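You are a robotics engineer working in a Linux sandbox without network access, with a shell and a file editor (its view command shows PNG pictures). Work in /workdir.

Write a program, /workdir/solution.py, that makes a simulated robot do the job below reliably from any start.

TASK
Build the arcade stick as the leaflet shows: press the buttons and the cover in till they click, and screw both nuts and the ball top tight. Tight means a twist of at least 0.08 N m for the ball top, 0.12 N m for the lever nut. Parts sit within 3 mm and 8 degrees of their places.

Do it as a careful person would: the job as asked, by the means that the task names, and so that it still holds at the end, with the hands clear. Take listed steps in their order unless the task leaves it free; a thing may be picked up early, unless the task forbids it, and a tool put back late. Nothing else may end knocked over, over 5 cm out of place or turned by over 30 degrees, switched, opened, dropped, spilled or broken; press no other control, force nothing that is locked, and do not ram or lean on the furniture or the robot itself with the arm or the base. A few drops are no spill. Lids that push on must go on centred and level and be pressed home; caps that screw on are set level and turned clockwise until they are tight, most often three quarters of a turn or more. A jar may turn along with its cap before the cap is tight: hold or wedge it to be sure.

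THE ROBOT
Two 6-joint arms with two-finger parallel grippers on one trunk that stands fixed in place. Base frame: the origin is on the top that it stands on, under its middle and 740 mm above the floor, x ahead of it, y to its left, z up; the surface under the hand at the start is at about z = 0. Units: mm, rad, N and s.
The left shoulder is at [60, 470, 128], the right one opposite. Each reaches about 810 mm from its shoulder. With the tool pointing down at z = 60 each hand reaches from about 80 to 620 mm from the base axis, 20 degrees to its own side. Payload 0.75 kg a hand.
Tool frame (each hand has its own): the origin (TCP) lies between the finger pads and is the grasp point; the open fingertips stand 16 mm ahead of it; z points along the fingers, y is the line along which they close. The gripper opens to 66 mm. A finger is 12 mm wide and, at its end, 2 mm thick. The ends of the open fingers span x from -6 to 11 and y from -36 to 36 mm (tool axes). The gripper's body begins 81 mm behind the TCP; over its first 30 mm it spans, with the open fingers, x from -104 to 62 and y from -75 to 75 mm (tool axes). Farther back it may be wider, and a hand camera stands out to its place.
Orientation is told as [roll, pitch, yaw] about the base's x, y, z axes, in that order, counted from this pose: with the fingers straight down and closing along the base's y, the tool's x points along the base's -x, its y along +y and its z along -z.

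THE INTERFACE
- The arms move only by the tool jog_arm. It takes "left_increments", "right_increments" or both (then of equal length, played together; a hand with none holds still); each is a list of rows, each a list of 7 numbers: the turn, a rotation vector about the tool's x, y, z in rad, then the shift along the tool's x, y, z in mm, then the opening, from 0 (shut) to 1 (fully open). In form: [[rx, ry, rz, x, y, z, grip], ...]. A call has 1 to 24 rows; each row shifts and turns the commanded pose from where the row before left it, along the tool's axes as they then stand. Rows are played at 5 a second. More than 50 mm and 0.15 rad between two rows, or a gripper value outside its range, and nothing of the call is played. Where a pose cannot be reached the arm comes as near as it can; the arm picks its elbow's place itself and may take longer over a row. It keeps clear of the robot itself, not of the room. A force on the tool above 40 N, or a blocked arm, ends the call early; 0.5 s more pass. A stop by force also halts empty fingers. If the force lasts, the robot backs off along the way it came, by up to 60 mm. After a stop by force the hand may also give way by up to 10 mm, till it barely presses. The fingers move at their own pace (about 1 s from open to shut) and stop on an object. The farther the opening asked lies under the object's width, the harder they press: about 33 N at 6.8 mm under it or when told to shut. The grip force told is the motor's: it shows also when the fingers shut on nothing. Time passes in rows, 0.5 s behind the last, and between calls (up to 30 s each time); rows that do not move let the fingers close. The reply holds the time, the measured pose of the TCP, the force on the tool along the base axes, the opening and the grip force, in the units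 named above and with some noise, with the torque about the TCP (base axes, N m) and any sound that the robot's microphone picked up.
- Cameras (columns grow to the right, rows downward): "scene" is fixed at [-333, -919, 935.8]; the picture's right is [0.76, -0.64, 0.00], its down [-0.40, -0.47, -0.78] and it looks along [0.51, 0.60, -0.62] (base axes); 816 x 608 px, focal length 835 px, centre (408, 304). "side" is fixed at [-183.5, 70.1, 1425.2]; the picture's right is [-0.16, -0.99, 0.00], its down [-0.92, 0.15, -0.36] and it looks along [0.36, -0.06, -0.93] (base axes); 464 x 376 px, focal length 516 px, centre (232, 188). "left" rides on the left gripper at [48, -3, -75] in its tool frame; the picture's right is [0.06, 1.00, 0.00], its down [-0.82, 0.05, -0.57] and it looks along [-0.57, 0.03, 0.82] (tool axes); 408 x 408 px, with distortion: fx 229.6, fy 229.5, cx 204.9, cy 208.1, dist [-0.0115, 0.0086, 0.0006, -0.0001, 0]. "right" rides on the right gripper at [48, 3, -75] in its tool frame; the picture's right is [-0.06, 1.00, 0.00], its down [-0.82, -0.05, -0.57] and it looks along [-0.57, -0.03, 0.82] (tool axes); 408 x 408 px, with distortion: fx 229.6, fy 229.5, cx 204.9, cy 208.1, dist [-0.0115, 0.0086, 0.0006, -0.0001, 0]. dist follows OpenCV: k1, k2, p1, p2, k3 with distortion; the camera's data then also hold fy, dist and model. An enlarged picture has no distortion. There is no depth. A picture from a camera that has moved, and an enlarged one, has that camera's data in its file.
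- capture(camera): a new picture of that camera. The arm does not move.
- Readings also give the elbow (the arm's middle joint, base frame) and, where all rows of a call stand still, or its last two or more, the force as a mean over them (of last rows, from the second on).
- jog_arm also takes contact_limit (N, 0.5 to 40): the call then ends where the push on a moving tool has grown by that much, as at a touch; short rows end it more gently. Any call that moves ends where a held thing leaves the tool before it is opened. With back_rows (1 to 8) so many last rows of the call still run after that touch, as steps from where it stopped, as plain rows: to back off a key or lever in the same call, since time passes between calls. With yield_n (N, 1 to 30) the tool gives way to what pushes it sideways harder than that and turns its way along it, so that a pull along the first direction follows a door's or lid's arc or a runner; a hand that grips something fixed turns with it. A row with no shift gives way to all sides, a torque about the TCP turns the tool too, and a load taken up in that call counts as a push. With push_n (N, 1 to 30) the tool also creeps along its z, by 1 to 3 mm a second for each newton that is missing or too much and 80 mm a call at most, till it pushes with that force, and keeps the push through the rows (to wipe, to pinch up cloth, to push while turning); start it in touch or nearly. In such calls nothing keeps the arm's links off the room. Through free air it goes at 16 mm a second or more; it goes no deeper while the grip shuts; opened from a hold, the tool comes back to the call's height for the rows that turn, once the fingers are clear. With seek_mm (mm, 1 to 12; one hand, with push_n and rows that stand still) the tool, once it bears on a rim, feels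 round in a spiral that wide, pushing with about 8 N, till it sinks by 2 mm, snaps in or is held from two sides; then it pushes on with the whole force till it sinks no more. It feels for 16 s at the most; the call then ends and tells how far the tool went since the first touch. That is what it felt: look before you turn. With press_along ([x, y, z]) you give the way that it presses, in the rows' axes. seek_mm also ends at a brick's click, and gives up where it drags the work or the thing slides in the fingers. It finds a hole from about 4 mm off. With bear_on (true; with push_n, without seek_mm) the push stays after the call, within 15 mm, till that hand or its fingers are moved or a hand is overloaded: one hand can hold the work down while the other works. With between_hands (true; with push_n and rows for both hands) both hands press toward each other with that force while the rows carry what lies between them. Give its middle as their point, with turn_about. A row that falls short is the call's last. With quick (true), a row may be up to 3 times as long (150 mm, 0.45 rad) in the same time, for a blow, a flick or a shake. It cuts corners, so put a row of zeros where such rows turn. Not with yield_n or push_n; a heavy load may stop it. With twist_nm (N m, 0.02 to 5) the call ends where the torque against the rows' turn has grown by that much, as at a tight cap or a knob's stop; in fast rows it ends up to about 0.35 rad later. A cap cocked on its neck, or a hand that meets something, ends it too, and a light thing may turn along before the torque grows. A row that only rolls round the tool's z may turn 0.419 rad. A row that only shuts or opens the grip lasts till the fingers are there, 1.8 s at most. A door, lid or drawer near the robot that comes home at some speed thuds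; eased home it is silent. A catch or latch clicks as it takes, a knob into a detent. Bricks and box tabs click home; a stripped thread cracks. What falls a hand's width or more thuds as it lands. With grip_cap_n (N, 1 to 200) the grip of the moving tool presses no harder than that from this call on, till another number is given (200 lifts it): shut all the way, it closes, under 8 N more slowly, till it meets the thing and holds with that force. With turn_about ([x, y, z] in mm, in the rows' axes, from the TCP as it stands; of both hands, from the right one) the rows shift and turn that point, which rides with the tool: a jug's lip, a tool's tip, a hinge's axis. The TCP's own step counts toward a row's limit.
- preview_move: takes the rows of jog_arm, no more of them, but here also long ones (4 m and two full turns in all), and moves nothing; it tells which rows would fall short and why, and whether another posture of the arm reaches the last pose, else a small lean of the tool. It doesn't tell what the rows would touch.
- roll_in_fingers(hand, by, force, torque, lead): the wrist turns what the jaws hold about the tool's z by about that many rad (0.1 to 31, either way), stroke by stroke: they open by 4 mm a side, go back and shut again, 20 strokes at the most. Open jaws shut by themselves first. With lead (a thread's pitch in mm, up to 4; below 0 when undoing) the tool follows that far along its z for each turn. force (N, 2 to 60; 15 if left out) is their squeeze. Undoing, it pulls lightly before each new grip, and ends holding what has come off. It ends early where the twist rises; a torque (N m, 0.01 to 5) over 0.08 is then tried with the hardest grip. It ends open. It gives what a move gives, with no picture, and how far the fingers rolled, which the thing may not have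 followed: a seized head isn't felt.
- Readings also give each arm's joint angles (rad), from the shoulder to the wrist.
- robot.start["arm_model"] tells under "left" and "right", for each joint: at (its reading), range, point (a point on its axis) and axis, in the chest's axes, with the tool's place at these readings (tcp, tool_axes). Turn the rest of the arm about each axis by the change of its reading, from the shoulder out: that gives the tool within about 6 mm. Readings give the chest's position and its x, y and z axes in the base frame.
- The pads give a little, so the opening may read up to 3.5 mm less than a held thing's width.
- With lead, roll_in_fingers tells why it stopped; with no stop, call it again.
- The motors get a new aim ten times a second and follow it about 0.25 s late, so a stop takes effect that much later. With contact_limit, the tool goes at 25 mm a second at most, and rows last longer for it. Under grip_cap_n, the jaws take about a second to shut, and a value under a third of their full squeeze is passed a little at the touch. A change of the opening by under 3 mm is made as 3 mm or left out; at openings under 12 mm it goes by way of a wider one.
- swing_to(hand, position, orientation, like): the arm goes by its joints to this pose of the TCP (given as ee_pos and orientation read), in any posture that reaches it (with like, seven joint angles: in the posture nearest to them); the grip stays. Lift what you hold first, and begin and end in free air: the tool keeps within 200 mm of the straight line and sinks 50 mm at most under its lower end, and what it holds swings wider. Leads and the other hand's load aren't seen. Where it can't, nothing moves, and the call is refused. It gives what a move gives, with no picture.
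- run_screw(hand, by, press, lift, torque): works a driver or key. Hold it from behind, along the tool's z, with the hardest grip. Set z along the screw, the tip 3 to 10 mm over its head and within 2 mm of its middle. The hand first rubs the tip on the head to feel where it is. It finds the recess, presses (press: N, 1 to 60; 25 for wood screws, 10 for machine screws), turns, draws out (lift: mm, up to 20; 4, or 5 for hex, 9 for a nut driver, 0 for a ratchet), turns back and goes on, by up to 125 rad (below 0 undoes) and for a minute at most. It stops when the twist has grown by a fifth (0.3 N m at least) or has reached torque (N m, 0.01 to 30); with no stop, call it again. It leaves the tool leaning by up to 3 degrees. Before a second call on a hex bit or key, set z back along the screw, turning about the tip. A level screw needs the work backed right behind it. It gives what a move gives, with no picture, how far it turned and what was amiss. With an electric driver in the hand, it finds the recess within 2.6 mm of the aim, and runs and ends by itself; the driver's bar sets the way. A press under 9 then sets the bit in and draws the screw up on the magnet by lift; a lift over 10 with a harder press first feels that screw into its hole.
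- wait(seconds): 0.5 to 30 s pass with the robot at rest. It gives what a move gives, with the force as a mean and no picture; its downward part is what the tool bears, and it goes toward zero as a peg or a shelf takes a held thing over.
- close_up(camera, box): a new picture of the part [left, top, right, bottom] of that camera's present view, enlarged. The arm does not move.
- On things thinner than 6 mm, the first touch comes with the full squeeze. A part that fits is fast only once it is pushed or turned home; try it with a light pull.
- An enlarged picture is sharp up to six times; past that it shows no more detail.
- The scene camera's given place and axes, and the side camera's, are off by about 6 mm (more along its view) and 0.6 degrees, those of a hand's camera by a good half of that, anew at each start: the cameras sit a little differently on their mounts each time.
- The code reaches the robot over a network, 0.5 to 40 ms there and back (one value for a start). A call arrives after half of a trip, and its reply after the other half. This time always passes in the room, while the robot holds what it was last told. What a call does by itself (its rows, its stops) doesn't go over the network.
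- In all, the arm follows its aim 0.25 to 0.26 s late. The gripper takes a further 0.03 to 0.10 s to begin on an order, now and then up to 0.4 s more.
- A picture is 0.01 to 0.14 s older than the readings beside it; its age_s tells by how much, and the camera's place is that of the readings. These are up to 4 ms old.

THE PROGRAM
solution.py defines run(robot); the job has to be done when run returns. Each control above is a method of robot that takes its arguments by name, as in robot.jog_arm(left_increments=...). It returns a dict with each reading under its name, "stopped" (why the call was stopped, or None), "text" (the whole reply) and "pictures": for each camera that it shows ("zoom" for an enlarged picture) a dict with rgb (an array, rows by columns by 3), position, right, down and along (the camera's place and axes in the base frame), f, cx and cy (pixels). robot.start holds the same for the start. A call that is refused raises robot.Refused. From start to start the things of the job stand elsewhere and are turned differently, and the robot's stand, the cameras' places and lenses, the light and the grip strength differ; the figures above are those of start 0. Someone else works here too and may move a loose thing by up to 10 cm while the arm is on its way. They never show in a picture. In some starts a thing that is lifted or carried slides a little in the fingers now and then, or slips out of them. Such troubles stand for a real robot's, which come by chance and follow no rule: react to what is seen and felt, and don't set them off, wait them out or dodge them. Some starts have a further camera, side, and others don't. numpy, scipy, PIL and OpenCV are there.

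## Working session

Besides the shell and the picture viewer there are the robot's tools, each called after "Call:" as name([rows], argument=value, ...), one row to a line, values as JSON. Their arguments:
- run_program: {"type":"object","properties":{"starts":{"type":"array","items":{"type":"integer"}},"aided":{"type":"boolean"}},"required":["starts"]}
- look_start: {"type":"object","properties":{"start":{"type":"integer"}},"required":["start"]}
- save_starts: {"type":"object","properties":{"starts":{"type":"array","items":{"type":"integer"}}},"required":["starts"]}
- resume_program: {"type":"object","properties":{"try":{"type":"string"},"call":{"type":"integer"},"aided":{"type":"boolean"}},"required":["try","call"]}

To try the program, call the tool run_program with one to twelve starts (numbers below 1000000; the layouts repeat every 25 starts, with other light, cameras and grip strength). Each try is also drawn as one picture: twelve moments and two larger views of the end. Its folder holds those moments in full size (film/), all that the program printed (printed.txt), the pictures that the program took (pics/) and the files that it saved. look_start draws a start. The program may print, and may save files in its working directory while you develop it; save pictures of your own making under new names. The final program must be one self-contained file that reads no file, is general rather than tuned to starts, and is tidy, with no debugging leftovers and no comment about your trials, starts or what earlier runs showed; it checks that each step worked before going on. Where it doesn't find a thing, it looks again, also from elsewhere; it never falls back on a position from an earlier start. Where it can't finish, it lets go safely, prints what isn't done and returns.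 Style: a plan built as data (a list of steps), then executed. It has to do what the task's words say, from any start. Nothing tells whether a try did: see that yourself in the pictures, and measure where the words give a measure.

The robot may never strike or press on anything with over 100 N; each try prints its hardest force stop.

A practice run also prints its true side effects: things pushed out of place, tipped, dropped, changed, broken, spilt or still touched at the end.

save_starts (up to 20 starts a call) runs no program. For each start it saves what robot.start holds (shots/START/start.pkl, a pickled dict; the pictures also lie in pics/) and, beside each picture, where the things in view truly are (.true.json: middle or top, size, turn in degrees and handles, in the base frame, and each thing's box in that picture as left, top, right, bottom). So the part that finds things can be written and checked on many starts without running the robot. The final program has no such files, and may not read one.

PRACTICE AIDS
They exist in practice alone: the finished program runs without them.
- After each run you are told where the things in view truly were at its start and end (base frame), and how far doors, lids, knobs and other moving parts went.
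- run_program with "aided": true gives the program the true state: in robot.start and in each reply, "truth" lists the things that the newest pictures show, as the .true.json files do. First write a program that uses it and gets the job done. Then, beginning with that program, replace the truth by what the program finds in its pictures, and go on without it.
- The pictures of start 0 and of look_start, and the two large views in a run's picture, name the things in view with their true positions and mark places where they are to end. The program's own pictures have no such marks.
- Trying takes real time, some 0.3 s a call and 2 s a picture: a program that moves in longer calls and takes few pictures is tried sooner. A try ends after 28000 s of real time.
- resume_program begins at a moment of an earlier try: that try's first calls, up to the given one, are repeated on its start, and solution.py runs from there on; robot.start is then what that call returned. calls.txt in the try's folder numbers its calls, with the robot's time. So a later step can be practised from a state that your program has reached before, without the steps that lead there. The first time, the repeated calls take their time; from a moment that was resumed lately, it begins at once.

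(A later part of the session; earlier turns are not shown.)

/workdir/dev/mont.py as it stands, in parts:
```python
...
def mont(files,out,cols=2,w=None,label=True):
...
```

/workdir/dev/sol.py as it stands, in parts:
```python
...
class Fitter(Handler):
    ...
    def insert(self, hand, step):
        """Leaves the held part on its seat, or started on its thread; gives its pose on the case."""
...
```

```bash
cd /workdir && cat src/h_fit.py dev/harness.py dev/dbg.py dev/x4.py dev/x5.py dev/x6.py dev/x7.py dev/x8.py; ls runs; cat dev/mont.py dev/util.py
```

```text
# ---------------------------------------------------------------- fitting parts to the case

RELAY_COST = 14.0
AIMS = [(0, 0), (0, 0), (1.1, 0), (-1.1, 0), (0, 1.1), (0, -1.1), (2, 0), (-2, 0)]
NUT_STROKE, BALL_STROKE = 4, 10


@dataclass
class Step:
    kind: Kind
    method: str             # lay, click or screw
    seat: np.ndarray        # on the case, or on the part named as the base
    entry: float            # how far over the seat the part first meets anything
    release: float = 0.0    # how far over the seat the fingers let go
    base: Kind = None
    twist: float = 0.0      # what a screwed part is tightened to
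    stroke: int = 0         # how many rows a turn of the wrist may take there


class Fitter(Handler):
    """Brings parts to their seats, fastens them and checks them."""

    def seat_of(self, step):
        bases = [thing.pose for thing in self.room.fitted if thing.kind is step.base]
        return bases[0] @ step.seat if bases else step.seat

    def seating(self, hand, step, in_hand):
        """The best turn of a part on its seat, as a cost and the part's pose on the case."""
        form, seat = step.kind.form, self.room.case @ self.seat_of(step)
        tips = carry(seat @ inverse(in_hand), UP * TIP)[2]
        cost, placed = self.placing(hand, form, in_hand, seat, np.arange(0, 6.28, form.symmetry or 15 * DEG),
                                    (max(step.release, CASE_HEIGHT + 3 - tips), step.entry + 30), step.stroke * ROLL_STEP)
        return cost, None if placed is None else inverse(self.room.case) @ placed

    def choose(self, step):
        """The best grasp of a part for a step, and whether its hand can go on to the seat with it."""
        form, best, seatings = step.kind.form, (np.inf, None), {}
        for pitch in PITCHES:
            if best[0] < abs(pitch) * PITCH_COST + 2:
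                break
            for thing in self.room.parts(step.kind):
                for grasp in (grasp for hand in self.hands for grasp in self.grasps(hand, thing, pitch)):
                    key = grasp.hand, pitch, form.symmetry and yaw_of(grasp.on_part)
                    if key not in seatings:
                        seatings[key] = self.seating(grasp.hand, step, inverse(grasp.on_part))[0]
                    cost = grasp.cost + min(seatings[key], RELAY_COST) + 20 * max(0.0, 0.2 - thing.merit)
                    best = cheapest([best, (cost, (grasp, seatings[key] < RELAY_COST))])
        if best[1] is None:
            raise Trouble(f"no {step.kind.name} is within reach")
        return best[1]

    def fetch(self, step):
        """Gives a hand that holds the part of a step so that it can seat it."""
        for _ in range(4):
            grasp, direct = self.choose(step)
            note("grasp", grasp.hand.side, grasp.thing.place, grasp.cost, grasp.opening, tilt_of(grasp.on_part) / DEG, direct)
            self.pick(grasp)
            if direct:
                return grasp.hand
            upright = [inverse(step.kind.form.grasp(yaw, 0)) for yaw in step.kind.form.grip_yaws[:2]]
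            self.put_down(grasp.hand, min(self.hands, key=lambda hand: min(self.seating(hand, step, way)[0] for way in upright)))
        raise Trouble(f"no hand gets a good hold of the {step.kind.name}")

    def find_case(self, hand, view):
        """The pose of the case as this hand's camera sees it from here."""
        room = self.room
        covers = [(inverse(room.case) @ hand.pose @ hand.held.pose, hand.held.kind.form.solids)] if hand.held else []
        into, sigma = inverse(view.pose) @ room.case, (4, 4, 2, 0.2 * DEG, 0.2 * DEG, 1 * DEG)
        fit = fit_case(view, into, sigma, WIDE_SEARCH[2:], room.fitted, covers)
        change = twist_of(inverse(into) @ fit.seen)
        note("  case", change[:3], change[3:] / DEG, fit.matched, fit.tried)
        if fit.share < 0.45:
            raise Trouble("the case is not where it was")
        seen = view.pose @ fit.seen
        room.case = level(*seen[:2, 3], CASE_HEIGHT, yaw_of(seen))
        return seen

    def hover(self, hand, step):
        """Brings the held part high over its seat; gives its pose there on the case."""
        placed = self.seating(hand, step, hand.held.pose)[1]
        if placed is None:
            raise Trouble(f"the {hand.side} hand cannot seat the {step.kind.name}")
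        self.travel(hand, hand.reach(raised(self.room.case @ placed, step.entry + 30) @ inverse(hand.held.pose)))
        self.feel(hand, (0.5, 0.5, 0.5))
        return placed

    def line_up(self, hand, step, placed, aim):
        """Brings the held part just over its seat; gives the pose of the tool with the part seated."""
        case = self.find_case(hand, hand.look())
        for tolerance in (0.6, 0.7, 0.8, 1.0, 1.2):
            hand.go(hand.line(raised(case @ placed, step.entry + 3.5) @ inverse(hand.held.pose) @ shift(*aim, 0), 8))
            case = self.find_case(hand, hand.look())
            tool = case @ placed @ inverse(hand.held.pose) @ shift(*aim, 0)
            note("off", hand.miss(tool) - UP * step.entry)
            if length(hand.miss(tool)[:2]) < tolerance:
                break
        return tool

    def sink(self, hand, step, tool):
        """Lowers the part into its seat; tells whether it went in."""
        for depth in np.linspace(step.entry, step.release, int((step.entry - step.release) / 9) + 2)[1:]:
            hand.follow(hand.line(raised(tool, depth - 1), 3))
            note("down", depth, hand.miss(tool), hand.reading("force"))
            if hand.miss(tool)[2] > depth + 2.5:
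                return False
        return True

    def start_thread(self, hand, step, tool):
        """Turns the part on its thread under a light push; a pull tells whether the thread has taken."""
        hand.follow(hand.line(raised(tool, step.entry - 4), 2))
        note("touch", hand.miss(tool), hand.reading("force"))
        axis, path = shift(*(tool @ hand.held.pose)[:3, 3]), [hand.joints]
        for t in eased(step.stroke * ROLL_STEP / 0.13):
            turned = axis @ level(0, 0, step.entry - 4, -t * step.stroke * ROLL_STEP) @ inverse(axis) @ tool
            path.append(hand.joints_for(turned, path[-1]))
        hand.follow(path[1:])
        low = hand.pose
        note("turned", hand.miss(turned), hand.reading("force"))
        for pull in (2.0, 4.0, 7.0):
            hand.follow(hand.line(raised(low, pull), 2))
            note("pulled", hand.miss(low), hand.reading("force"))
            if hand.reading("force")[2] < -8:
                hand.follow(hand.line(low, 2))
                return True
        return False

    def insert(self, hand, step):
        """Leaves the held part on its seat, or started on its thread; gives its pose on the case."""
        for aim in AIMS:
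            placed = self.hover(hand, step)
            tool = self.line_up(hand, step, placed, aim)
            if (self.start_thread if step.method == "screw" else self.sink)(hand, step, tool):
                self.let_go(hand, step.entry - step.release + 30)
                return placed
            hand.follow(hand.line(raised(pose(hand.pose[:3, :3], tool[:3, 3]), step.entry + 8), 6))
        raise Trouble(f"the {step.kind.name} does not go onto its seat")

    def inspect(self, hand, step, placed):
        """Looks at a seat; gives the pose on the case of the part that is there, or None."""
        form = step.kind.form
        hand.grip = 1.0
        tool = tool_pose(carry(self.room.case @ placed, UP * max(form.height, -placed[2, 3])) + UP * 45, yaw_of(hand.pose))
        self.travel(hand, hand.reach(tool, hand.joints))
        case = self.find_case(hand, hand.look())
        view = hand.look(AHEAD_BOX)
        into = inverse(view.pose) @ case
        covers = [(into @ place, solids) for place, solids in self.room.on_case()]
        covers += [(into, [CASE_BODY])] * (step.kind is not BOARD)
        fit = fit_form(view, form, into @ placed, loose_sigma(form, 0.2 * DEG), 2.0, covers)
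        note("seated", twist_of(inverse(into @ placed) @ fit.seen) / [1, 1, 1, DEG, DEG, DEG], fit.matched, fit.tried)
        return inverse(into) @ weigh(form, fit.seen, into @ placed, (2, 2, 0.3)) if fit.share > 0.5 else None

    def press(self, hand, step, placed):
        """Presses on the part with shut fingers till it snaps in."""
        top = carry(self.room.case @ placed, UP * step.kind.form.height)
        tool = pose(hand.pose[:3, :3], top) @ shift(-PAD_MIDDLE, 0, -TIP)
        hand.set_opening(0)
        hand.settle(raised(tool, 9), 1.8)
        hand.follow(hand.line(raised(tool, -2), 3))
        for force in (9, 15, 21, 26):
            if not hand.snaps:
                hand.push(force - 6, force)
                note("push", force, hand.miss(tool), hand.reading("force"), hand.snaps)
        hand.go(hand.line(raised(tool, 25), 10))
        if not hand.snaps:
            raise Trouble(f"the {step.kind.name} did not click")


def note(*words):
    pass


def seat(spot, z):
    return level(*spot, z)


LEVER_SPOT, BOARD_SPOT = (LEVER_POCKET.x, LEVER_POCKET.y), (BOARD_POCKET.x, BOARD_POCKET.y)
PLAN = ([Step(BOARD, "lay", seat(BOARD_SPOT, -23.2), 23), Step(COVER, "click", seat(BOARD_SPOT, -7), 7, 3)]
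        + [Step(WHITE, "click", seat(hole, -17), 17, 6) for hole in SMALL_HOLES]
        + [Step(kind, "click", seat(hole, -17), 17, 6)
           for kind, hole in zip((RED, RED, YELLOW, YELLOW, GREEN, GREEN, BLUE, BLUE), LARGE_HOLES)]
        + [Step(LEVER, "lay", seat(LEVER_SPOT, -27.2), 27.2)]
        + [Step(NUT, "screw", seat(stud, 2.2), 5, twist=0.12, stroke=4) for stud in STUDS]
        + [Step(kind, "lay", shift(0, 0, 29.3), 40, base=LEVER) for kind in (SLEEVE, DISC)]
        + [Step(BALL, "screw", shift(0, 0, 61.3), 8, base=LEVER, twist=0.08, stroke=10)])


import pickle, time, os, sys, traceback
np.set_printoptions(precision=2, suppress=True, linewidth=200)
class Counter:
    def __init__(self, robot, n=0):
        self._r, self.n, self.start, self.Refused = robot, n, robot.start, getattr(robot, 'Refused', Exception)
        self.trace = open('trace.txt', 'w')
    def __getattr__(self, name):
        f = getattr(self._r, name)
        def call(**k):
            self.n += 1
            t0 = time.time(); r = f(**k); dt = time.time() - t0; gap = t0 - self.__dict__.get('last', t0); self.last = time.time()
            self.trace.write(f'[{gap:.1f}+{dt:.1f}s c={r.get("clock")}] ')
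            if name not in ('capture', 'close_up'):
                side = k.get('hand') or ('left' if 'left_increments' in k else 'right')
                t = r.get('text', '')
                extra = [l for l in t.split('\n') if l and not l.startswith(('left_', 'right_', 'clock', 'chest'))]
                self.trace.write(f"{self.n} {name} {side} rows={len(k.get(side + '_increments', []))} p={r[side + '_ee_pos']} F={r[side + '_force']} w={r[side + '_width']} g={r[side + '_finger_force']} stop={r['stopped']} {extra}\n")
            else:
                self.trace.write(f"{self.n} {name} {k}\n")
            self.trace.flush()
            return r
        return call
def _names():
    return {id(v): k for k, v in globals().items() if isinstance(v, (Kind, Form)) or (isinstance(v, type) and v.__module__ == Kind.__module__)} | {id(k.form): k.name for k in KINDS}
def dump(obj, f):
    names = _names()
    class P(pickle.Pickler):
        def persistent_id(self, o): return 'ROBOT' if isinstance(o, Counter) else names.get(id(o))
    with open(f, 'wb') as o: P(o).dump(obj)
def undump(f, robot=None):
    forms = {k.name: k.form for k in KINDS}
    class U(pickle.Unpickler):
        def persistent_load(self, k): return robot if k == 'ROBOT' else forms.get(k) or globals()[k]
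    return U(open(f, 'rb')).load()
def checkpoint(job, label=''):
    robot = job.hands[0].robot
    for h in job.hands: h.reply = {k: v for k, v in h.reply.items() if k != 'pictures'}
    dump(job, f'ck_{robot.n}.pkl'); label and print(f'[ck {robot.n}] {label}')
def restore(robot, name, n):
    robot = Counter(robot, n)
    return undump(f'/workdir/runs/{name}/ck_{n}.pkl', robot)
def overlay(view, items, name):
    s = 2
    im = cv2.resize(view.rgb[:, :, ::-1], None, fx=s, fy=s, interpolation=cv2.INTER_CUBIC)
    for rows, seen in items:
        for p in (view.pixels(carry(seen, rows[:, :3])) + .5) * s - .5:
            cv2.circle(im, (int(p[0] + .5), int(p[1] + .5)), 1, (255, 0, 255), -1)
    cv2.imwrite(name + '.jpg', im)

_fit_edges = fit_edges
DRAW = [False, 0]
def fit_edges(view, edges, prior, sigma, reaches, start=None):
    fit = _fit_edges(view, edges, prior, sigma, reaches, start)
    if DRAW[0] and sys._getframe(2).f_code.co_name != 'detect':
        key = sys._getframe(1).f_code.co_name
        view.items = {**getattr(view, 'items', {}), key: (edges(fit.seen), fit.seen)}
        if not hasattr(view, 'name'): view.name = f'o{DRAW[1].n:04d}'
        overlay(view, view.items.values(), view.name)
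    return fit
def upgrade(job, draw=True):
    job.__class__ = globals().get('Job', Fitter)
    for h in job.hands: h.snaps = getattr(h, 'snaps', 0)
    DRAW[:] = draw, job.hands[0].robot
    return job
def note(*words):
    print('  ', *[round(float(w), 2) if isinstance(w, (float, np.floating)) else w for w in words])
def run(robot):
    robot = Counter(robot)
    rig = Rig(robot); t = time.time()
    rig.calibrate(); print(rig.room.case[:3, 3], time.time() - t)
    rig.survey(rig.hands); print(time.time() - t)
    for th in rig.room.loose: print(th.kind.name, th.place, round(th.score, 2), round(th.sharpness, 1))
    checkpoint(rig)
def run(robot):
    job = upgrade(restore(robot, '013_start0', 84)); DRAW[0] = True
    L, R = job.hands; room = job.room
    for k in (0, 1, 13):
        step = PLAN[k]
        tool, case = simple(job, step, L)
        job.let_go(L, 20 + (step.entry if k == 0 else 0))
        if step.method == 'click':
            job.press(L, carry(case @ step.seat, (0, 0, step.kind.form.height)))
        room.fitted.append(Thing(step.kind, step.seat))
        L.grip = 1; L.go(L.line(raised(L.pose, 25), 12)); v = L.look(); c = job.find_case(L, v)
        f = fit_form(v, step.kind.form, inverse(v.pose) @ c @ step.seat, (2, 2, 3, .03, .03, .05), 2.5, [(inverse(v.pose) @ c, [CASE_BODY])] if k else [])
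        note('seated', twist_of(inverse(c @ step.seat) @ v.pose @ f.seen) / [1, 1, 1, DEG, DEG, DEG], f.matched, f.tried)
        checkpoint(job, 'done')
    tool, case = simple(job, PLAN[14], L, 0.5)
    checkpoint(job, 'nut on')
def run(robot):
    job = upgrade(restore(robot, '013_start0', 84))
    hand = job.hands[1]
    job.take_turn(hand); hand.learnt *= 0
    base = tool_pose((250, -30, 120), 45 * DEG)
    job.travel(hand, hand.reach(raised(base, 10)))
    for wig in (0, .05):
        hand.jog([[0, 0, 0, 0, 0, 3, 1]] * 5); p0 = np.array(hand.reading('ee_pos')); q0 = np.array(hand.reading('joint angles'))[LIVE_JOINTS]
        for k in range(22):
            hand.jog([[0, 0, wig, 0, 0, .15, 1], [0, 0, -wig, 0, 0, .15, 1]])
            print(wig, round(.3 * k + .3, 1), np.array(hand.reading('ee_pos')) - p0, np.round((np.array(hand.reading('joint angles'))[LIVE_JOINTS] - q0) * 1000).astype(int), hand.reading('force'))
def run(robot):
    job = upgrade(restore(robot, '027_start0', 206))
    L, R = job.hands; room = job.room; robot = L.robot; hand = L
    place = hand.pose[:3, 3]
    def say(k):
        print(k, hand.pose[:3, 3] - place, 'q', round(hand.joints[5], 3), 'F', hand.reading('force'), 'T', hand.reading('wrist_torque')[2], hand.width, hand.reading('finger_force'), [l for l in hand.reply['text'].split('\n') if l.startswith(('heard', 'stopped'))])
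    w = 26.5 / 66
    for k in range(4):
        r = hand.read(robot.jog_arm(left_increments=[[0, 0, 0, 0, 0, 0, w]] + [[0, 0, -.41, 0, 0, 0, w]] * 4 + [[0] * 7] + [[0, 0, .41, 0, 0, 0, 0]] * 4, grip_cap_n=200, twist_nm=0.08)); say('stroke')
        if r['stopped']: break
    hand.read(robot.wait(seconds=1)); say('wait')
    for k in range(14):
        hand.jog([[0, 0, 0.03, 0, 0, 0, 0]] * 2); say(k)
        if abs(hand.reading('wrist_torque')[2]) > 0.75: break
    L.look(); L.look(AHEAD_BOX)
def run(robot):
    job = upgrade(restore(robot, '020_start0', 179))
    L, R = job.hands; room = job.room; robot = L.robot
    print('ck', L.pose[:3, 3])
    r = robot.capture(camera='left'); print(r['text'], list(r))
    def both(label):
        a = L.pose[:3, 3]; L.look(); print(label, a, L.pose[:3, 3] - a, L.reading('force'))
    both('look')
    for k in range(3):
        L.note(robot.wait(seconds=0.5)); both('wait')
    base = L.pose
    for dz in (20, 10, 30, 8, 25):
        L.go(L.line(raised(base, dz), 5)); print('goal', raised(base, dz)[:3, 3]); both('move')
        for k in range(3):
            L.note(robot.wait(seconds=0.5)); both('wait')
003_start3
004_start0
005_start5
006_start1
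006_start7
006_start8
007_start1
008_start3
009_start3
010_start0
010_start1
010_start10
010_start13
010_start17
010_start2
010_start5
010_start7
011_start3
012_start3
013_start0
014_start0
015_start0
016_start0
017_start0
018_start0
019_start0
020_start0
021_start0
022_start0
023_start0
024_start0
025_start0
026_start0
027_start0
028_start0
029_start0
import sys,cv2,numpy as np
def mont(files,out,cols=2,w=None,label=True):
    ims=[cv2.imread(f) if isinstance(f,str) else f for f in files]
    if w is None: w=ims[0].shape[1]
    ims2=[]
    for f,i in zip(files,ims):
        s=w/i.shape[1]
        i=cv2.resize(i,None,fx=s,fy=s,interpolation=cv2.INTER_AREA if s<1 else cv2.INTER_CUBIC) if s!=1 else i.copy()
        if label and isinstance(f,str): cv2.putText(i,f.split('/')[-1][:-4],(3,13),0,0.45,(255,0,255),1)
        ims2.append(i)
    h=max(i.shape[0] for i in ims2)
    rows=(len(ims2)+cols-1)//cols
    M=np.zeros((rows*h,cols*w,3),np.uint8)
    for k,i in enumerate(ims2):
        M[k//cols*h:k//cols*h+i.shape[0],k%cols*w:k%cols*w+min(w,i.shape[1])]=i[:,:w]
    cv2.imwrite(out,M)
if __name__=='__main__':
    mont(sys.argv[4:],sys.argv[1],int(sys.argv[2]),int(sys.argv[3]))
import cv2,json,numpy as np,sys,pickle
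sys.path.insert(0,'/workdir/dev')
from mont import mont
def load(f):
    p=json.load(open(f+'.json')); p={k:(np.array(v) if isinstance(v,list) else v) for k,v in p.items()}
    p['rgb']=cv2.imread(f+'.png')[:,:,::-1].copy(); return p
def save(f,rgb): cv2.imwrite(f,np.ascontiguousarray(np.clip(rgb,0,255).astype(np.uint8)[:,:,::-1]) if rgb.ndim==3 else rgb)
def unpack(d):
    import sol
    v=sol.View(dict(rgb=d['rgb'],f=d['focal'][0],fy=d['focal'][1],cx=d['centre'][0]+.5,cy=d['centre'][1]+.5,dist=d['dist'],right=[1,0,0],down=[0,1,0],along=[0,0,1],position=[0,0,0]))
    v.pose=d['pose']; v.free=d['free'].astype(np.float32); v.joints=d['joints']; return v
def truth(s):
    import glob
    T={}
    for f in glob.glob(f'/workdir/shots/{s%25}/pics/*.true.json')+glob.glob(f'/workdir/shots/{s%25+25}/pics/*.true.json'):
        for t in json.load(open(f))['things']: T[(t['name'],*t['centre'][:2])]=t
    return list(T.values())
```

View /workdir/start0/pics/000_scene.png

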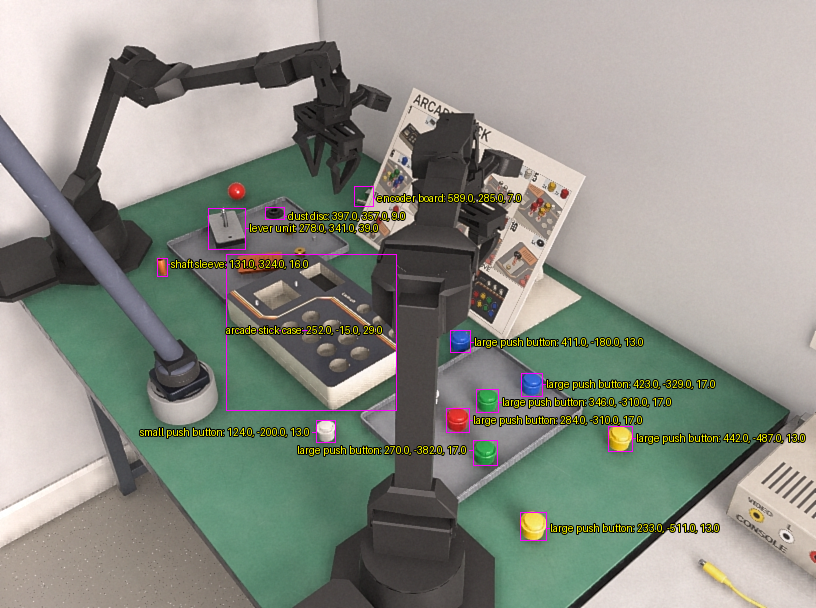

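```bash
cd /workdir && for r in 026 027 028 029; do echo == $r; head -c 3500 runs/${r}_start0/printed.txt; done; cat runs/029_start0/trace.txt | cut -c1-330 | head -20
```

```text
== 026
     tipped  [ 0.22 -0.28 -0.2 ] [-1.35 -0.12 -0.  ] 133 161
     in hand [-0.    0.05 -0.18] [-0.01 -0.   -0.  ] 130 159 w 18.3
   held [ 3.1   0.27 21.15]
     case [ 0.21 -0.5  -0.07] [-0.02  0.03 -0.1 ] 243 433
     case [ 0.22  0.29 -0.69] [-0.02  0.06 -0.18] 164 323
   off [ 0.02 -1.75  5.14]
     case [-0.21 -0.01 -0.76] [-0.03  0.03 -0.05] 173 318
   off [ 1.2  -0.43  3.79]
     case [ 0.28 -0.04 -0.64] [-0.04  0.04  0.04] 160 320
   off [ 0.29 -0.5   3.48]
   touch [0.05 0.62 4.03] [-2.0, 4.5, 17.3]
   turned [ 0.5  -1.03  2.68] [-2.8, 4.4, 0.6]
   pulled [-0.4   0.11  0.51] [-1.5, 1.3, -13.8]
     case [-0.18  0.47 -0.27] [-0.24 -0.1   0.4 ] 429 743
   seated [-0.62 -0.32  3.55 -0.04  0.01  0.  ] 169 267
[ck 189] engaged
     case [-0.12  0.14 -0.35] [-0.18 -0.06  0.04] 424 748
[-0.37  0.17  0.46]
[ck 196] at nut
197 0.52 [-0.35 -1.06 -3.72] lag 7 F [1.6, -2.9, 0.6] T 0.03 18.0 8.5 7.5 []
198 1.04 [-1.16 -0.18 -5.47] lag 11 F [0.4, -2.4, -0.9] T 0.05 18.0 8.6 7.5 []
199 1.57 [-1.68  0.21 -5.64] lag 10 F [-0.2, -2.3, 0.0] T 0.04 18.0 9.1 7.9 []
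200 2.09 [-2.17  0.72 -5.74] lag 14 F [1.0, -2.3, 4.0] T 0.04 18.0 8.5 7.7 []
== 027
198 0.52 [ 0.22 -0.24  0.94] lag 10 F [-0.8, -0.4, 0.7] T 0.04 18.0 9.3 7.7 []
199 1.04 [-0.07  0.17  0.94] lag 18 F [-1.4, -0.7, 0.0] T 0.02 18.0 8.0 7.5 []
200 1.57 [-0.07  0.07  0.63] lag 15 F [1.6, -2.5, 0.7] T 0.05 18.0 8.7 7.9 []
201 2.09 [ 0.24 -0.22  1.12] lag 15 F [1.8, -2.3, 2.1] T 0.02 18.0 8.3 8.0 []
202 2.61 [ 0.34 -0.43  0.11] lag 5 F [-0.2, -0.8, -0.7] T -0.01 18.0 8.7 7.5 []
203 3.13 [ 0.03 -0.03  0.03] lag 13 F [-1.1, 1.7, -0.6] T 0.02 18.0 8.3 7.5 []
204 3.65 [ 0.24 -0.35 -0.69] lag 7 F [-1.1, -0.8, -1.0] T 0.05 18.0 9.2 7.7 []
205 4.18 [ 0.43 -0.44 -0.29] lag 14 F [2.4, -3.9, -0.2] T 0.02 18.0 8.4 7.9 []
206 4.7 [ 0.44 -0.54 -0.1 ] lag 12 F [1.7, -3.2, 0.5] T 0.02 18.0 8.5 7.5 []
207 5.22 [-0.99  0.94 -0.25] lag 11 F [1.0, -1.7, -0.1] T 0.06 19.1 8.0 8.5 []
208 5.74 [-0.07 -0.24  1.02] lag 12 F [2.1, -1.8, 1.7] T 0.06 19.4 5.5 8.0 []
209 6.26 [-1.39  1.04  0.67] lag 13 F [-2.8, 2.9, -0.2] T 0.05 18.8 5.4 7.7 []
210 6.79 [-0.71  1.85  1.19] lag 9 F [-3.9, 8.3, -0.4] T -0.02 16.2 5.9 8.4 []
Traceback (most recent call last):
  File "solution.py", line 1701, in run
    total += hand.strokes(4, 26.5, tool[:3, 3])
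             ~~~~~~~~~~~~^^^^^^^^^^^^^^^^^^^^^^
  File "solution.py", line 981, in strokes
    self.jog([[0, 0, 0, *nudge.tolist(), 0]] + stroke * count)
    ~~~~~~~~^^^^^^^^^^^^^^^^^^^^^^^^^^^^^^^^^^^^^^^^^^^^^^^^^^
  File "solution.py", line 886, in jog
    raise Trouble(f"the {self.side} hand was stopped: {stopped}")
<run_path>.Trouble: the left hand was stopped: stopped in row 21 (left hand): the held thing left the tool; the commanded pose is now the measured one
== 028
closed [0.19 0.9  0.21] q 1.956 lag 0 F [0.4, -2.3, -0.2] T -0.06 17.4 33.5 []
0.1 [0.19 0.9  0.21] q 1.865 lag 10 F [0.8, -1.2, 0.7] T 0.02 17.4 33.3 []
0.2 [0.19 0.8  0.11] q 1.764 lag 8 F [3.0, -3.3, -0.2] T 0.02 17.4 32.6 []
0.3 [0.29 0.8  0.21] q 1.668 lag 13 F [2.4, -4.3, -0.3] T 0.02 17.4 33.1 []
0.4 [0.29 0.69 0.22] q 1.562 lag 6 F [3.6, -4.1, 0.3] T 0.03 17.4 33.3 []
0.5 [0.28 0.69 0.22] q 1.461 lag 5 F [1.6, -0.6, -0.6] T 0.01 17.4 33.3 []
0.6 [0.28 0.59 0.21] q 1.363 lag 8 F [1.5, -2.3, -1.8] T 0.01 17.4 32.8 []
0.7 [0.28 0.59 0.11] q 1.262 lag 7 F [0.3, -2.6, 0.2] T 0.04 17.4 32.6 []
0.8 [0.3  0.51 0.11] q 1.166 lag 10 F [3.2, -5.3, 0.9] T 0.0 17.4 33.2 []
0.9 [0.3  0.41 0.1 ] q 1.069 lag 14 F [2.6, -3.9, -0.7] T 0.03 17.4 32.9 []
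1.0 [ 0.4  0.1 -0. ] q 0.966 lag 10 F [2.5, -4.0, -0.1] T 0.03 17.4 33.3 []
1.1 [0.4  0.1  0.01] q 0.868 lag 12 F [2.7, -5.2, 0.2] T 0.06 17.4 33.0 []
1.2 [ 0.3  -0.    0.01] q 0.763 lag 8 F [1.5, -5.1, -0.2] T 0.05 17.4 32.8 []
1.3 [ 0.3 -0.   0. ] q 0.668 lag 12 F [2.7, -3.9, -0.9] T 0.05 17.4 33.3 []
1.4 [ 0.3 -0.1 -0. ] q 0.563 lag 7 F [3.7, -5.3, -0.7] T 0.05 17.4 32.3 []
1.5 [ 0.21 -0.19  0.  ] q 0.471 lag 15 F [2.0, -2.8, -0.5] T 0.02 17.4 32.9 []
1.6 [ 0.1  -0.19  0.01] q 0.37 lag 15 F [1.9, -2.6, 0.0] T 0.04 17.4 33.5 []
1.7 [ 0.11 -0.29  0.01] q 0.27 lag 14 F [2.9, -3.2, -1.4] T 0.0 17.4 33.4 []
1.8 [ 0.01 -0.29 -0.09] q 0.166 lag 11 F [2.3, -3.4, 0.8] T 0.01 17.4 33.0 []
1.9 [ 0.   -0.3  -0.09] q 0.067 lag 11 F [2.4, -2.7, 0.1] T 0.02 17.4 32.8 []
2.0 [-0.1  -0.31 -0.08] q -0.034 lag 10 F [2.1, -4.5, 0.4] T 0.04 17.4 33.2 []
2.1 [-0.29 -0.19 -0.09] q -0.127 lag 17 F [1.2, -3.3, 0.5] T 0.03 17.4 32.4 []
2.2 [-0.3  -0.2  -0.08] q -0.229 lag 15 F [3.1, -5.6, 0.4] T 0.0 17.4 33.0 []
2.3 [-0.39 -0.3  -0.09] q -0.329 lag 15 F [1.4, -3.7, 0.2] T 0.05 17.4 33.1 []
2.4 [-0.5  -0.21 -0.08] q -0.435 lag 9 F [2.5, -3.2, -0.5] T -0.01 17.4 32.7 []
2.5 [-0.5  -0.2  -0.08] q -0.529 lag 15 F [0.9, -1.5, -1.8] T 0.02 17.4 33.0 []
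2.6 [-0.5  -0.2  -0.18] q -0.63 lag 14 F [0.7, 0.9, 0.5] T 0.0 17.4 33.3 []
2.7 [-0.6  -0.2  -0.18] q -0.728 lag 16 F [0.9, -0.2, 0.7] T 0.06 17.4 32.9 []
2.8 [-0.69 -0.2  -0.18] q -0.829 lag 15 F [1.0, -1.0, -0.4] T 0.09 17.4 33.0 []
2.82 [-0.7  -0.2  -0.17] q -0.839 lag 25 F [1.9, -3.4, 1.7] T 0.14 17.4 32.8 []
2.84 [-0.7  -0.21 -0.17] q -0.864 lag 19 F [0.2, -1.3, 0.1] T 0.1 17.4 33.0 []
2.86 [-0.7  -0.21 -0.17] q -0.882 lag 22 F [2.8, -4.9, 5.0] T 0.17 17.4 33.1 []
2.88 [-0.7  -0.1  -0.18] q -0.904 lag 19 F [1.4, -3.5, 0.1] T 0.17 17.4 32.7 []
2.9 [-0.7  -0.1  -0.17] q -0.921 lag 22 F [2.3, -4.8, 0.6] T 0.15 17.4 33.1 []
2.92 [-0.71 -0.11 -0.17] q -0.943 lag 21 F [0.5, -1.3, -0.5] T 0.15 17.4 33.3 []
2.94 [-0.71 -0.01 -0.17] q -0.958 lag 26 F [0.5, -2.3, -1.2] T 0.18 17.4 33.3 []
2.96 [-0.7  -0.   -0.18] q -0.977 lag 27 F [0.0, -0.7, 0.4] T 0.17 17.4 32.7 []
2.98 [-0.71 -0.02 -0.17] q -1.003 lag 21 F [1.7, -1.6, -0.2] T 0.18 17.4 32.9 []
3.0 [-0.7  -0.01 -0.07] q -1.023 lag 21 F [1.0, -2.1, -0.7] T 0.18 17.4 33.1 []
3.02 [-0.71  0.09 -0.07] q -1.036 lag 27 F [2.5, -4.3, -0.3] T 0.22 17.4 33.3 []
3.04 [-0.7   0.1  -0.17] q -1.05 lag 33 F [1.0, -4.0, 2.7] T 0.25 17.4 32.8 []
wait [-0.7   0.1  -0.19] q -1.058 lag 25 F [0.6, -3.0, 0.9] T 0.15 17.4 32.8 []
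== 029
stroke [ 0.1 -0.1  0. ] q 0.328 F [1.5, -3.0, -0.6] T 0.03 17.4 33.2 []
stroke [-0.73  0.88  0.25] q 0.441 F [-1.7, 1.7, 0.7] T -0.22 17.4 33.3 ['stopped in row 10 (left hand): the torque grew by the amount asked; the commanded pose is now the measured one']
wait [-0.82  0.88  0.25] q 0.448 F [-0.5, 1.9, -0.2] T -0.17 17.4 32.7 []
0 [-0.62  0.69  0.23] q 0.419 F [-0.2, 0.8, 0.7] T 0.21 17.4 33.2 []
1 [-0.62  0.58  0.23] q 0.367 F [0.5, -0.4, 4.1] T 0.31 17.7 32.8 []
2 [-0.83  0.77  0.25] q 0.308 F [0.2, -1.1, 3.2] T 0.34 17.7 33.1 []
3 [-0.93  1.08  0.25] q 0.248 F [-2.9, 2.9, -0.7] T 0.38 18.0 32.7 []
4 [-1.05  1.36  0.16] q 0.185 F [-3.2, 3.0, 4.2] T 0.34 18.3 33.2 []
5 [-1.35  1.56 -0.13] q 0.124 F [-0.9, 0.2, 6.9] T 0.35 18.6 33.1 []
6 [-1.46  2.05 -0.21] q 0.065 F [-3.4, 5.7, 6.3] T 0.35 18.6 32.8 []
7 [-1.37  2.66 -0.01] q -0.002 F [-1.8, 2.6, 8.9] T 0.16 18.6 32.9 []
8 [-1.37  3.37 -0.03] q -0.063 F [-2.9, 5.0, 5.8] T 0.11 18.3 32.5 []
9 [-1.08  4.17  0.08] q -0.127 F [-2.7, 7.1, 2.4] T 0.11 17.7 33.2 []
10 [-0.89  4.48  0.08] q -0.184 F [-4.5, 12.1, 6.2] T 0.18 17.4 33.2 []
11 [-0.8   4.97  0.1 ] q -0.243 F [-4.2, 10.8, 5.3] T 0.22 17.1 32.9 []
12 [-0.71  5.68  0.09] q -0.299 F [-3.5, 10.5, 5.1] T 0.25 17.1 33.3 []
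13 [-0.62  6.07  0.11] q -0.355 F [-2.9, 11.0, 2.8] T 0.29 17.1 33.5 []
[0.0+5.8s c=365.4] 207 jog_arm left rows=10 p=[262.1, 70.0, 69.5] F=[1.5, -3.0, -0.6] w=17.4 g=33.2 stop=None ["left joints allow a turn about the tool's z of: [3.316, -2.618]"]
[0.0+6.5s c=369.0] 208 jog_arm left rows=10 p=[261.3, 71.0, 69.7] F=[-1.7, 1.7, 0.7] w=17.4 g=33.3 stop=stopped in row 10 (left hand): the torque grew by the amount asked; the commanded pose is now the measured one ["left joints allow a turn about the tool's z of: [3.491, -2.443]", 'stopped in row 10 (left hand): the torque grew
[0.0+3.4s c=370.5] 209 wait right rows=0 p=[325.5, -401.7, 243.5] F=[-0.6, 0.8, -0.2] w=66.1 g=0.0 stop=None []
[0.0+2.3s c=371.5] 210 jog_arm left rows=2 p=[261.4, 70.8, 69.7] F=[-0.2, 0.8, 0.7] w=17.4 g=33.2 stop=None ["left joints allow a turn about the tool's z of: [3.316, -2.618]"]
[0.0+2.2s c=372.4] 211 jog_arm left rows=2 p=[261.4, 70.7, 69.7] F=[0.5, -0.4, 4.1] w=17.7 g=32.8 stop=None ["left joints allow a turn about the tool's z of: [3.316, -2.618]"]
[0.0+2.2s c=373.3] 212 jog_arm left rows=2 p=[261.2, 70.9, 69.7] F=[0.2, -1.1, 3.2] w=17.7 g=33.1 stop=None ["left joints allow a turn about the tool's z of: [3.316, -2.793]"]
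[0.0+2.6s c=374.3] 213 jog_arm left rows=2 p=[261.1, 71.2, 69.7] F=[-2.9, 2.9, -0.7] w=18.0 g=32.7 stop=None ["left joints allow a turn about the tool's z of: [3.142, -2.793]"]
[0.0+2.1s c=375.2] 214 jog_arm left rows=2 p=[261.0, 71.5, 69.6] F=[-3.2, 3.0, 4.2] w=18.3 g=33.2 stop=None ["left joints allow a turn about the tool's z of: [3.142, -2.793]"]
[0.0+2.2s c=376.2] 215 jog_arm left rows=2 p=[260.7, 71.7, 69.3] F=[-0.9, 0.2, 6.9] w=18.6 g=33.1 stop=None ["left joints allow a turn about the tool's z of: [3.142, -2.967]"]
[0.0+2.3s c=377.1] 216 jog_arm left rows=2 p=[260.6, 72.2, 69.2] F=[-3.4, 5.7, 6.3] w=18.6 g=32.8 stop=None ["left joints allow a turn about the tool's z of: [2.967, -2.967]"]
[0.0+2.3s c=378.0] 217 jog_arm left rows=2 p=[260.7, 72.8, 69.4] F=[-1.8, 2.6, 8.9] w=18.6 g=32.9 stop=None ["left joints allow a turn about the tool's z of: [2.967, -2.967]"]
[0.0+2.4s c=378.9] 218 jog_arm left rows=2 p=[260.7, 73.5, 69.4] F=[-2.9, 5.0, 5.8] w=18.3 g=32.5 stop=None ["left joints allow a turn about the tool's z of: [2.967, -3.142]"]
[0.0+2.1s c=379.8] 219 jog_arm left rows=2 p=[261.0, 74.3, 69.5] F=[-2.7, 7.1, 2.4] w=17.7 g=33.2 stop=None ["left joints allow a turn about the tool's z of: [2.793, -3.142]"]
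[0.0+2.1s c=380.7] 220 jog_arm left rows=2 p=[261.2, 74.6, 69.5] F=[-4.5, 12.1, 6.2] w=17.4 g=33.2 stop=None ["left joints allow a turn about the tool's z of: [2.793, -3.142]"]
[0.0+2.3s c=381.7] 221 jog_arm left rows=2 p=[261.3, 75.1, 69.5] F=[-4.2, 10.8, 5.3] w=17.1 g=32.9 stop=None ["left joints allow a turn about the tool's z of: [2.793, -3.316]"]
[0.0+2.1s c=382.6] 222 jog_arm left rows=2 p=[261.4, 75.8, 69.5] F=[-3.5, 10.5, 5.1] w=17.1 g=33.3 stop=None ["left joints allow a turn about the tool's z of: [2.618, -3.316]"]
[0.0+2.4s c=383.5] 223 jog_arm left rows=2 p=[261.5, 76.2, 69.5] F=[-2.9, 11.0, 2.8] w=17.1 g=33.5 stop=None ["left joints allow a turn about the tool's z of: [2.618, -3.316]"]
[0.0+0.5s c=None] 224 capture {'camera': 'left'}
[0.0+0.4s c=None] 225 close_up {'camera': 'left', 'box': [84, 10, 324, 250]}
```

```bash
cd /workdir && cat runs/026_start0/trace.txt | cut -c1-200 | head -40; ls runs/026_start0 runs/027_start0; tail -30 runs/027_start0/calls.txt | cut -c1-200
```

```text
172 jog_arm left rows=21 p=[265.0, 73.5, 107.0] F=[-3.3, 4.4, -1.4] w=18.3 g=33.5 stop=None ["left joints allow a turn about the tool's z of: [4.887, -1.047]"]
173 close_up {'camera': 'left', 'box': [84, 10, 324, 250]}
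174 capture {'camera': 'left'}
175 jog_arm left rows=7 p=[265.1, 70.9, 81.1] F=[0.3, -1.2, 2.0] w=18.3 g=33.1 stop=None ["left joints allow a turn about the tool's z of: [4.887, -1.047]"]
176 capture {'camera': 'left'}
177 jog_arm left rows=6 p=[266.2, 72.0, 79.9] F=[2.5, -5.7, -0.5] w=18.3 g=32.9 stop=None ["left joints allow a turn about the tool's z of: [4.887, -1.047]"]
178 capture {'camera': 'left'}
179 jog_arm left rows=6 p=[265.3, 71.9, 79.6] F=[2.2, -4.0, -1.3] w=18.3 g=32.7 stop=None ["left joints allow a turn about the tool's z of: [4.887, -1.047]"]
180 capture {'camera': 'left'}
181 jog_arm left rows=7 p=[265.2, 73.0, 75.3] F=[-2.0, 4.5, 17.3] w=17.7 g=32.6 stop=None ["left joints allow a turn about the tool's z of: [4.887, -1.047]"]
182 jog_arm left rows=16 p=[265.1, 66.7, 74.9] F=[-2.8, 4.4, 0.6] w=17.7 g=32.4 stop=None ["left joints allow a turn about the tool's z of: [3.316, -2.618]"]
183 jog_arm left rows=6 p=[264.7, 66.8, 75.4] F=[-1.5, 1.3, -13.8] w=17.7 g=32.9 stop=None ["left joints allow a turn about the tool's z of: [3.316, -2.618]"]
184 jog_arm left rows=6 p=[264.8, 66.9, 75.0] F=[0.4, -2.3, 6.4] w=17.7 g=33.1 stop=None ["left joints allow a turn about the tool's z of: [3.316, -2.618]"]
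185 jog_arm left rows=1 p=[265.6, 67.0, 74.8] F=[0.3, -2.8, -0.5] w=27.5 g=0.0 stop=None ["left joints allow a turn about the tool's z of: [3.316, -2.618]"]
186 jog_arm left rows=7 p=[266.7, 65.7, 111.0] F=[0.4, -1.2, -2.3] w=27.5 g=0.1 stop=None ["left joints allow a turn about the tool's z of: [3.316, -2.618]"]
187 jog_arm left rows=6 p=[264.2, 69.4, 107.9] F=[2.9, -5.7, -0.2] w=65.5 g=0.1 stop=None ["left joints allow a turn about the tool's z of: [3.316, -2.618]"]
188 capture {'camera': 'left'}
189 close_up {'camera': 'left', 'box': [84, 10, 324, 250]}
190 capture {'camera': 'left'}
191 jog_arm left rows=6 p=[263.0, 70.5, 93.8] F=[0.2, -0.5, 1.8] w=26.7 g=0.0 stop=None ["left joints allow a turn about the tool's z of: [3.316, -2.618]"]
192 jog_arm left rows=6 p=[262.4, 70.6, 85.5] F=[1.3, -1.3, 1.2] w=26.7 g=0.1 stop=None ["left joints allow a turn about the tool's z of: [3.316, -2.618]"]
193 jog_arm left rows=6 p=[263.8, 68.9, 90.4] F=[0.6, -0.2, -3.6] w=26.7 g=0.1 stop=None ["left joints allow a turn about the tool's z of: [3.316, -2.618]"]
194 jog_arm left rows=6 p=[263.2, 70.3, 88.9] F=[2.8, -6.0, -0.3] w=26.7 g=0.0 stop=None ["left joints allow a turn about the tool's z of: [3.316, -2.618]"]
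195 jog_arm left rows=8 p=[262.3, 70.9, 72.7] F=[0.4, -0.1, 1.4] w=26.7 g=0.0 stop=None ["left joints allow a turn about the tool's z of: [3.316, -2.618]"]
196 jog_arm left rows=1 p=[261.2, 70.8, 70.0] F=[-2.3, 1.6, 5.6] w=18.0 g=9.3 stop=None ["left joints allow a turn about the tool's z of: [3.316, -2.618]"]
197 jog_arm left rows=22 p=[262.3, 69.7, 68.5] F=[1.6, -2.9, 0.6] w=18.0 g=8.5 stop=None ["left joints allow a turn about the tool's z of: [3.316, -2.618]"]
198 jog_arm left rows=22 p=[261.5, 70.6, 66.7] F=[0.4, -2.4, -0.9] w=18.0 g=8.6 stop=None ["left joints allow a turn about the tool's z of: [3.316, -2.618]"]
199 jog_arm left rows=22 p=[261.0, 71.0, 66.5] F=[-0.2, -2.3, 0.0] w=18.0 g=9.1 stop=None ["left joints allow a turn about the tool's z of: [3.316, -2.618]"]
200 jog_arm left rows=22 p=[260.5, 71.5, 66.4] F=[1.0, -2.3, 4.0] w=18.0 g=8.5 stop=None ["left joints allow a turn about the tool's z of: [3.316, -2.618]"]
runs/026_start0:
calls.txt
ck_189.pkl
ck_196.pkl
film
film.png
o0173.jpg
o0174.jpg
o0176.jpg
o0178.jpg
o0180.jpg
o0188.jpg
o0189.jpg
o0190.jpg
pics
printed.txt
solution.py
trace.txt

runs/027_start0:
calls.txt
ck_203.pkl
ck_204.pkl
ck_205.pkl
ck_206.pkl
ck_207.pkl
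ck_208.pkl
ck_209.pkl
ck_210.pkl
film
film.png
printed.txt
solution.py
trace.txt
182 273.5 s jog_arm
183 275.2 s jog_arm
184 276.9 s jog_arm
185 277.8 s jog_arm
186 279.7 s jog_arm
187 281.5 s jog_arm
188 281.5 s capture
189 281.5 s close_up
190 281.6 s capture
191 283.4 s jog_arm
192 285.1 s jog_arm
193 286.8 s jog_arm
194 288.5 s jog_arm
195 290.7 s jog_arm
196 292.0 s jog_arm
197 292.7 s jog_arm
198 300.4 s jog_arm
199 307.9 s jog_arm
200 315.8 s jog_arm
201 323.8 s jog_arm
202 331.3 s jog_arm
203 338.8 s jog_arm
204 346.5 s jog_arm
205 354.4 s jog_arm
206 361.9 s jog_arm
207 370.4 s jog_arm
208 378.4 s jog_arm
209 386.1 s jog_arm
210 394.5 s jog_arm
211 403.2 s jog_arm
```

```bash
cd /workdir && cat dev/h2.py && cat > dev/b1.py <<'E'
import sys,glob; sys.path.insert(0,'/workdir/dev')
from util import *
tiles=[]
for s in range(40):
    for cam in ('scene','side','left','right'):
        f=f'/workdir/shots/{s}/pics/000_{cam}.png'
        im=cv2.imread(f)
        if im is None: continue
        hsv=cv2.cvtColor(im,cv2.COLOR_BGR2HSV)
        m=(((hsv[...,0]<7)|(hsv[...,0]>172))&(hsv[...,1]>140)&(hsv[...,2]>50)).astype(np.uint8)
        n,lab,st,c=cv2.connectedComponentsWithStats(m)
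        if cam!='scene': continue
        for k in range(1,n):
            x,y,w,h,a=st[k]
            if a>90 and .8<w/h<1.25 and a>.62*w*h:
                r=int(max(w,h)*.75); cx,cy=int(x+w/2),int(y+h/2)
                t=im[max(cy-r,0):cy+r,max(cx-r,0):cx+r]
                t=cv2.resize(t,(96,96),interpolation=cv2.INTER_CUBIC); cv2.putText(t,str(s),(1,11),0,.45,(255,255,255),1)
                tiles.append(t)
print(len(tiles)); mont(tiles,'/workdir/v/balls.png',12,96)
E
ls shots/0/pics; python3 dev/b1.py
```

```text
from util import *
from sol import *
import time,collections
ims=[]
np.set_printoptions(precision=1,suppress=True,linewidth=190)
for s in sys.argv[1:]:
    D=pickle.load(open(f'runs/010_start{s}/survey.pkl','rb'))
    V=[unpack(d) for d in D['views']]
    r=Room(); r.case=D['case']; t=time.time(); r.map_furniture(V[::3]); t1=time.time()
    for v in V:
        c=v.pose[:2,3]
        r.add(v,detect(v,KINDS,np.r_[np.maximum(c-400,BENCH_AREA[:2]),np.minimum(c+400,BENCH_AREA[2:])]))
    n=collections.Counter(t.kind.name for t in r.loose)
    print(s,round(t1-t,1),round(time.time()-t1),{k.name:n[k.name] for k in KINDS if n[k.name]!=k.count},[(t.kind.name,t.place[:2],round(t.score,2),round(t.sharpness,1)) for t in r.loose if t.merit<.12 or n[t.kind.name]!=t.kind.count],r.walls[0].x-200,r.walls[1].y-200)
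    pickle.dump(r,open(f'runs/010_start{s}/room.pkl','wb'))
    xs,ys=np.arange(-60,720,1.5),np.arange(-640,660,1.5)
    best=np.full((len(ys),len(xs)),1e9); im=np.zeros((len(ys),len(xs),3),np.uint8)
    x,y=np.meshgrid(xs,ys)
    for v in V[::3]:
        px,k=flatten(v,inverse(v.pose)@shift(0,0,12),xs,ys);  d=np.sqrt((x-v.pose[0,3])**2+(y-v.pose[1,3])**2+v.pose[2,3]**2)**2/v.focal[0]+1e9*(1-k)
        m=d<best; im[m]=v.sample(v.rgb,px)[m]; best[m]=d[m]
    for P,so in r.obstacles():
        for o in so:
            if isinstance(o,Prism) and o.wide<500 and o.deep<500:
                for p in carry(P,o.rim(0,5)[:,:3]):
                    i,j=int((p[0]+60)/1.5+.5),int((p[1]+640)/1.5+.5)
                    if 0<=i<len(xs) and 0<=j<len(ys): im[j,i]=(255,0,255)
    ims.append(im.transpose(1,0,2)[::-1,::-1,::-1].copy())
mont(ims[:4],'v/b.png',2)
000_left.json
000_left.png
000_left.true.json
000_right.json
000_right.png
000_right.true.json
000_scene.json
000_scene.png
000_scene.true.json
000_side.json
000_side.png
000_side.true.json
108
```

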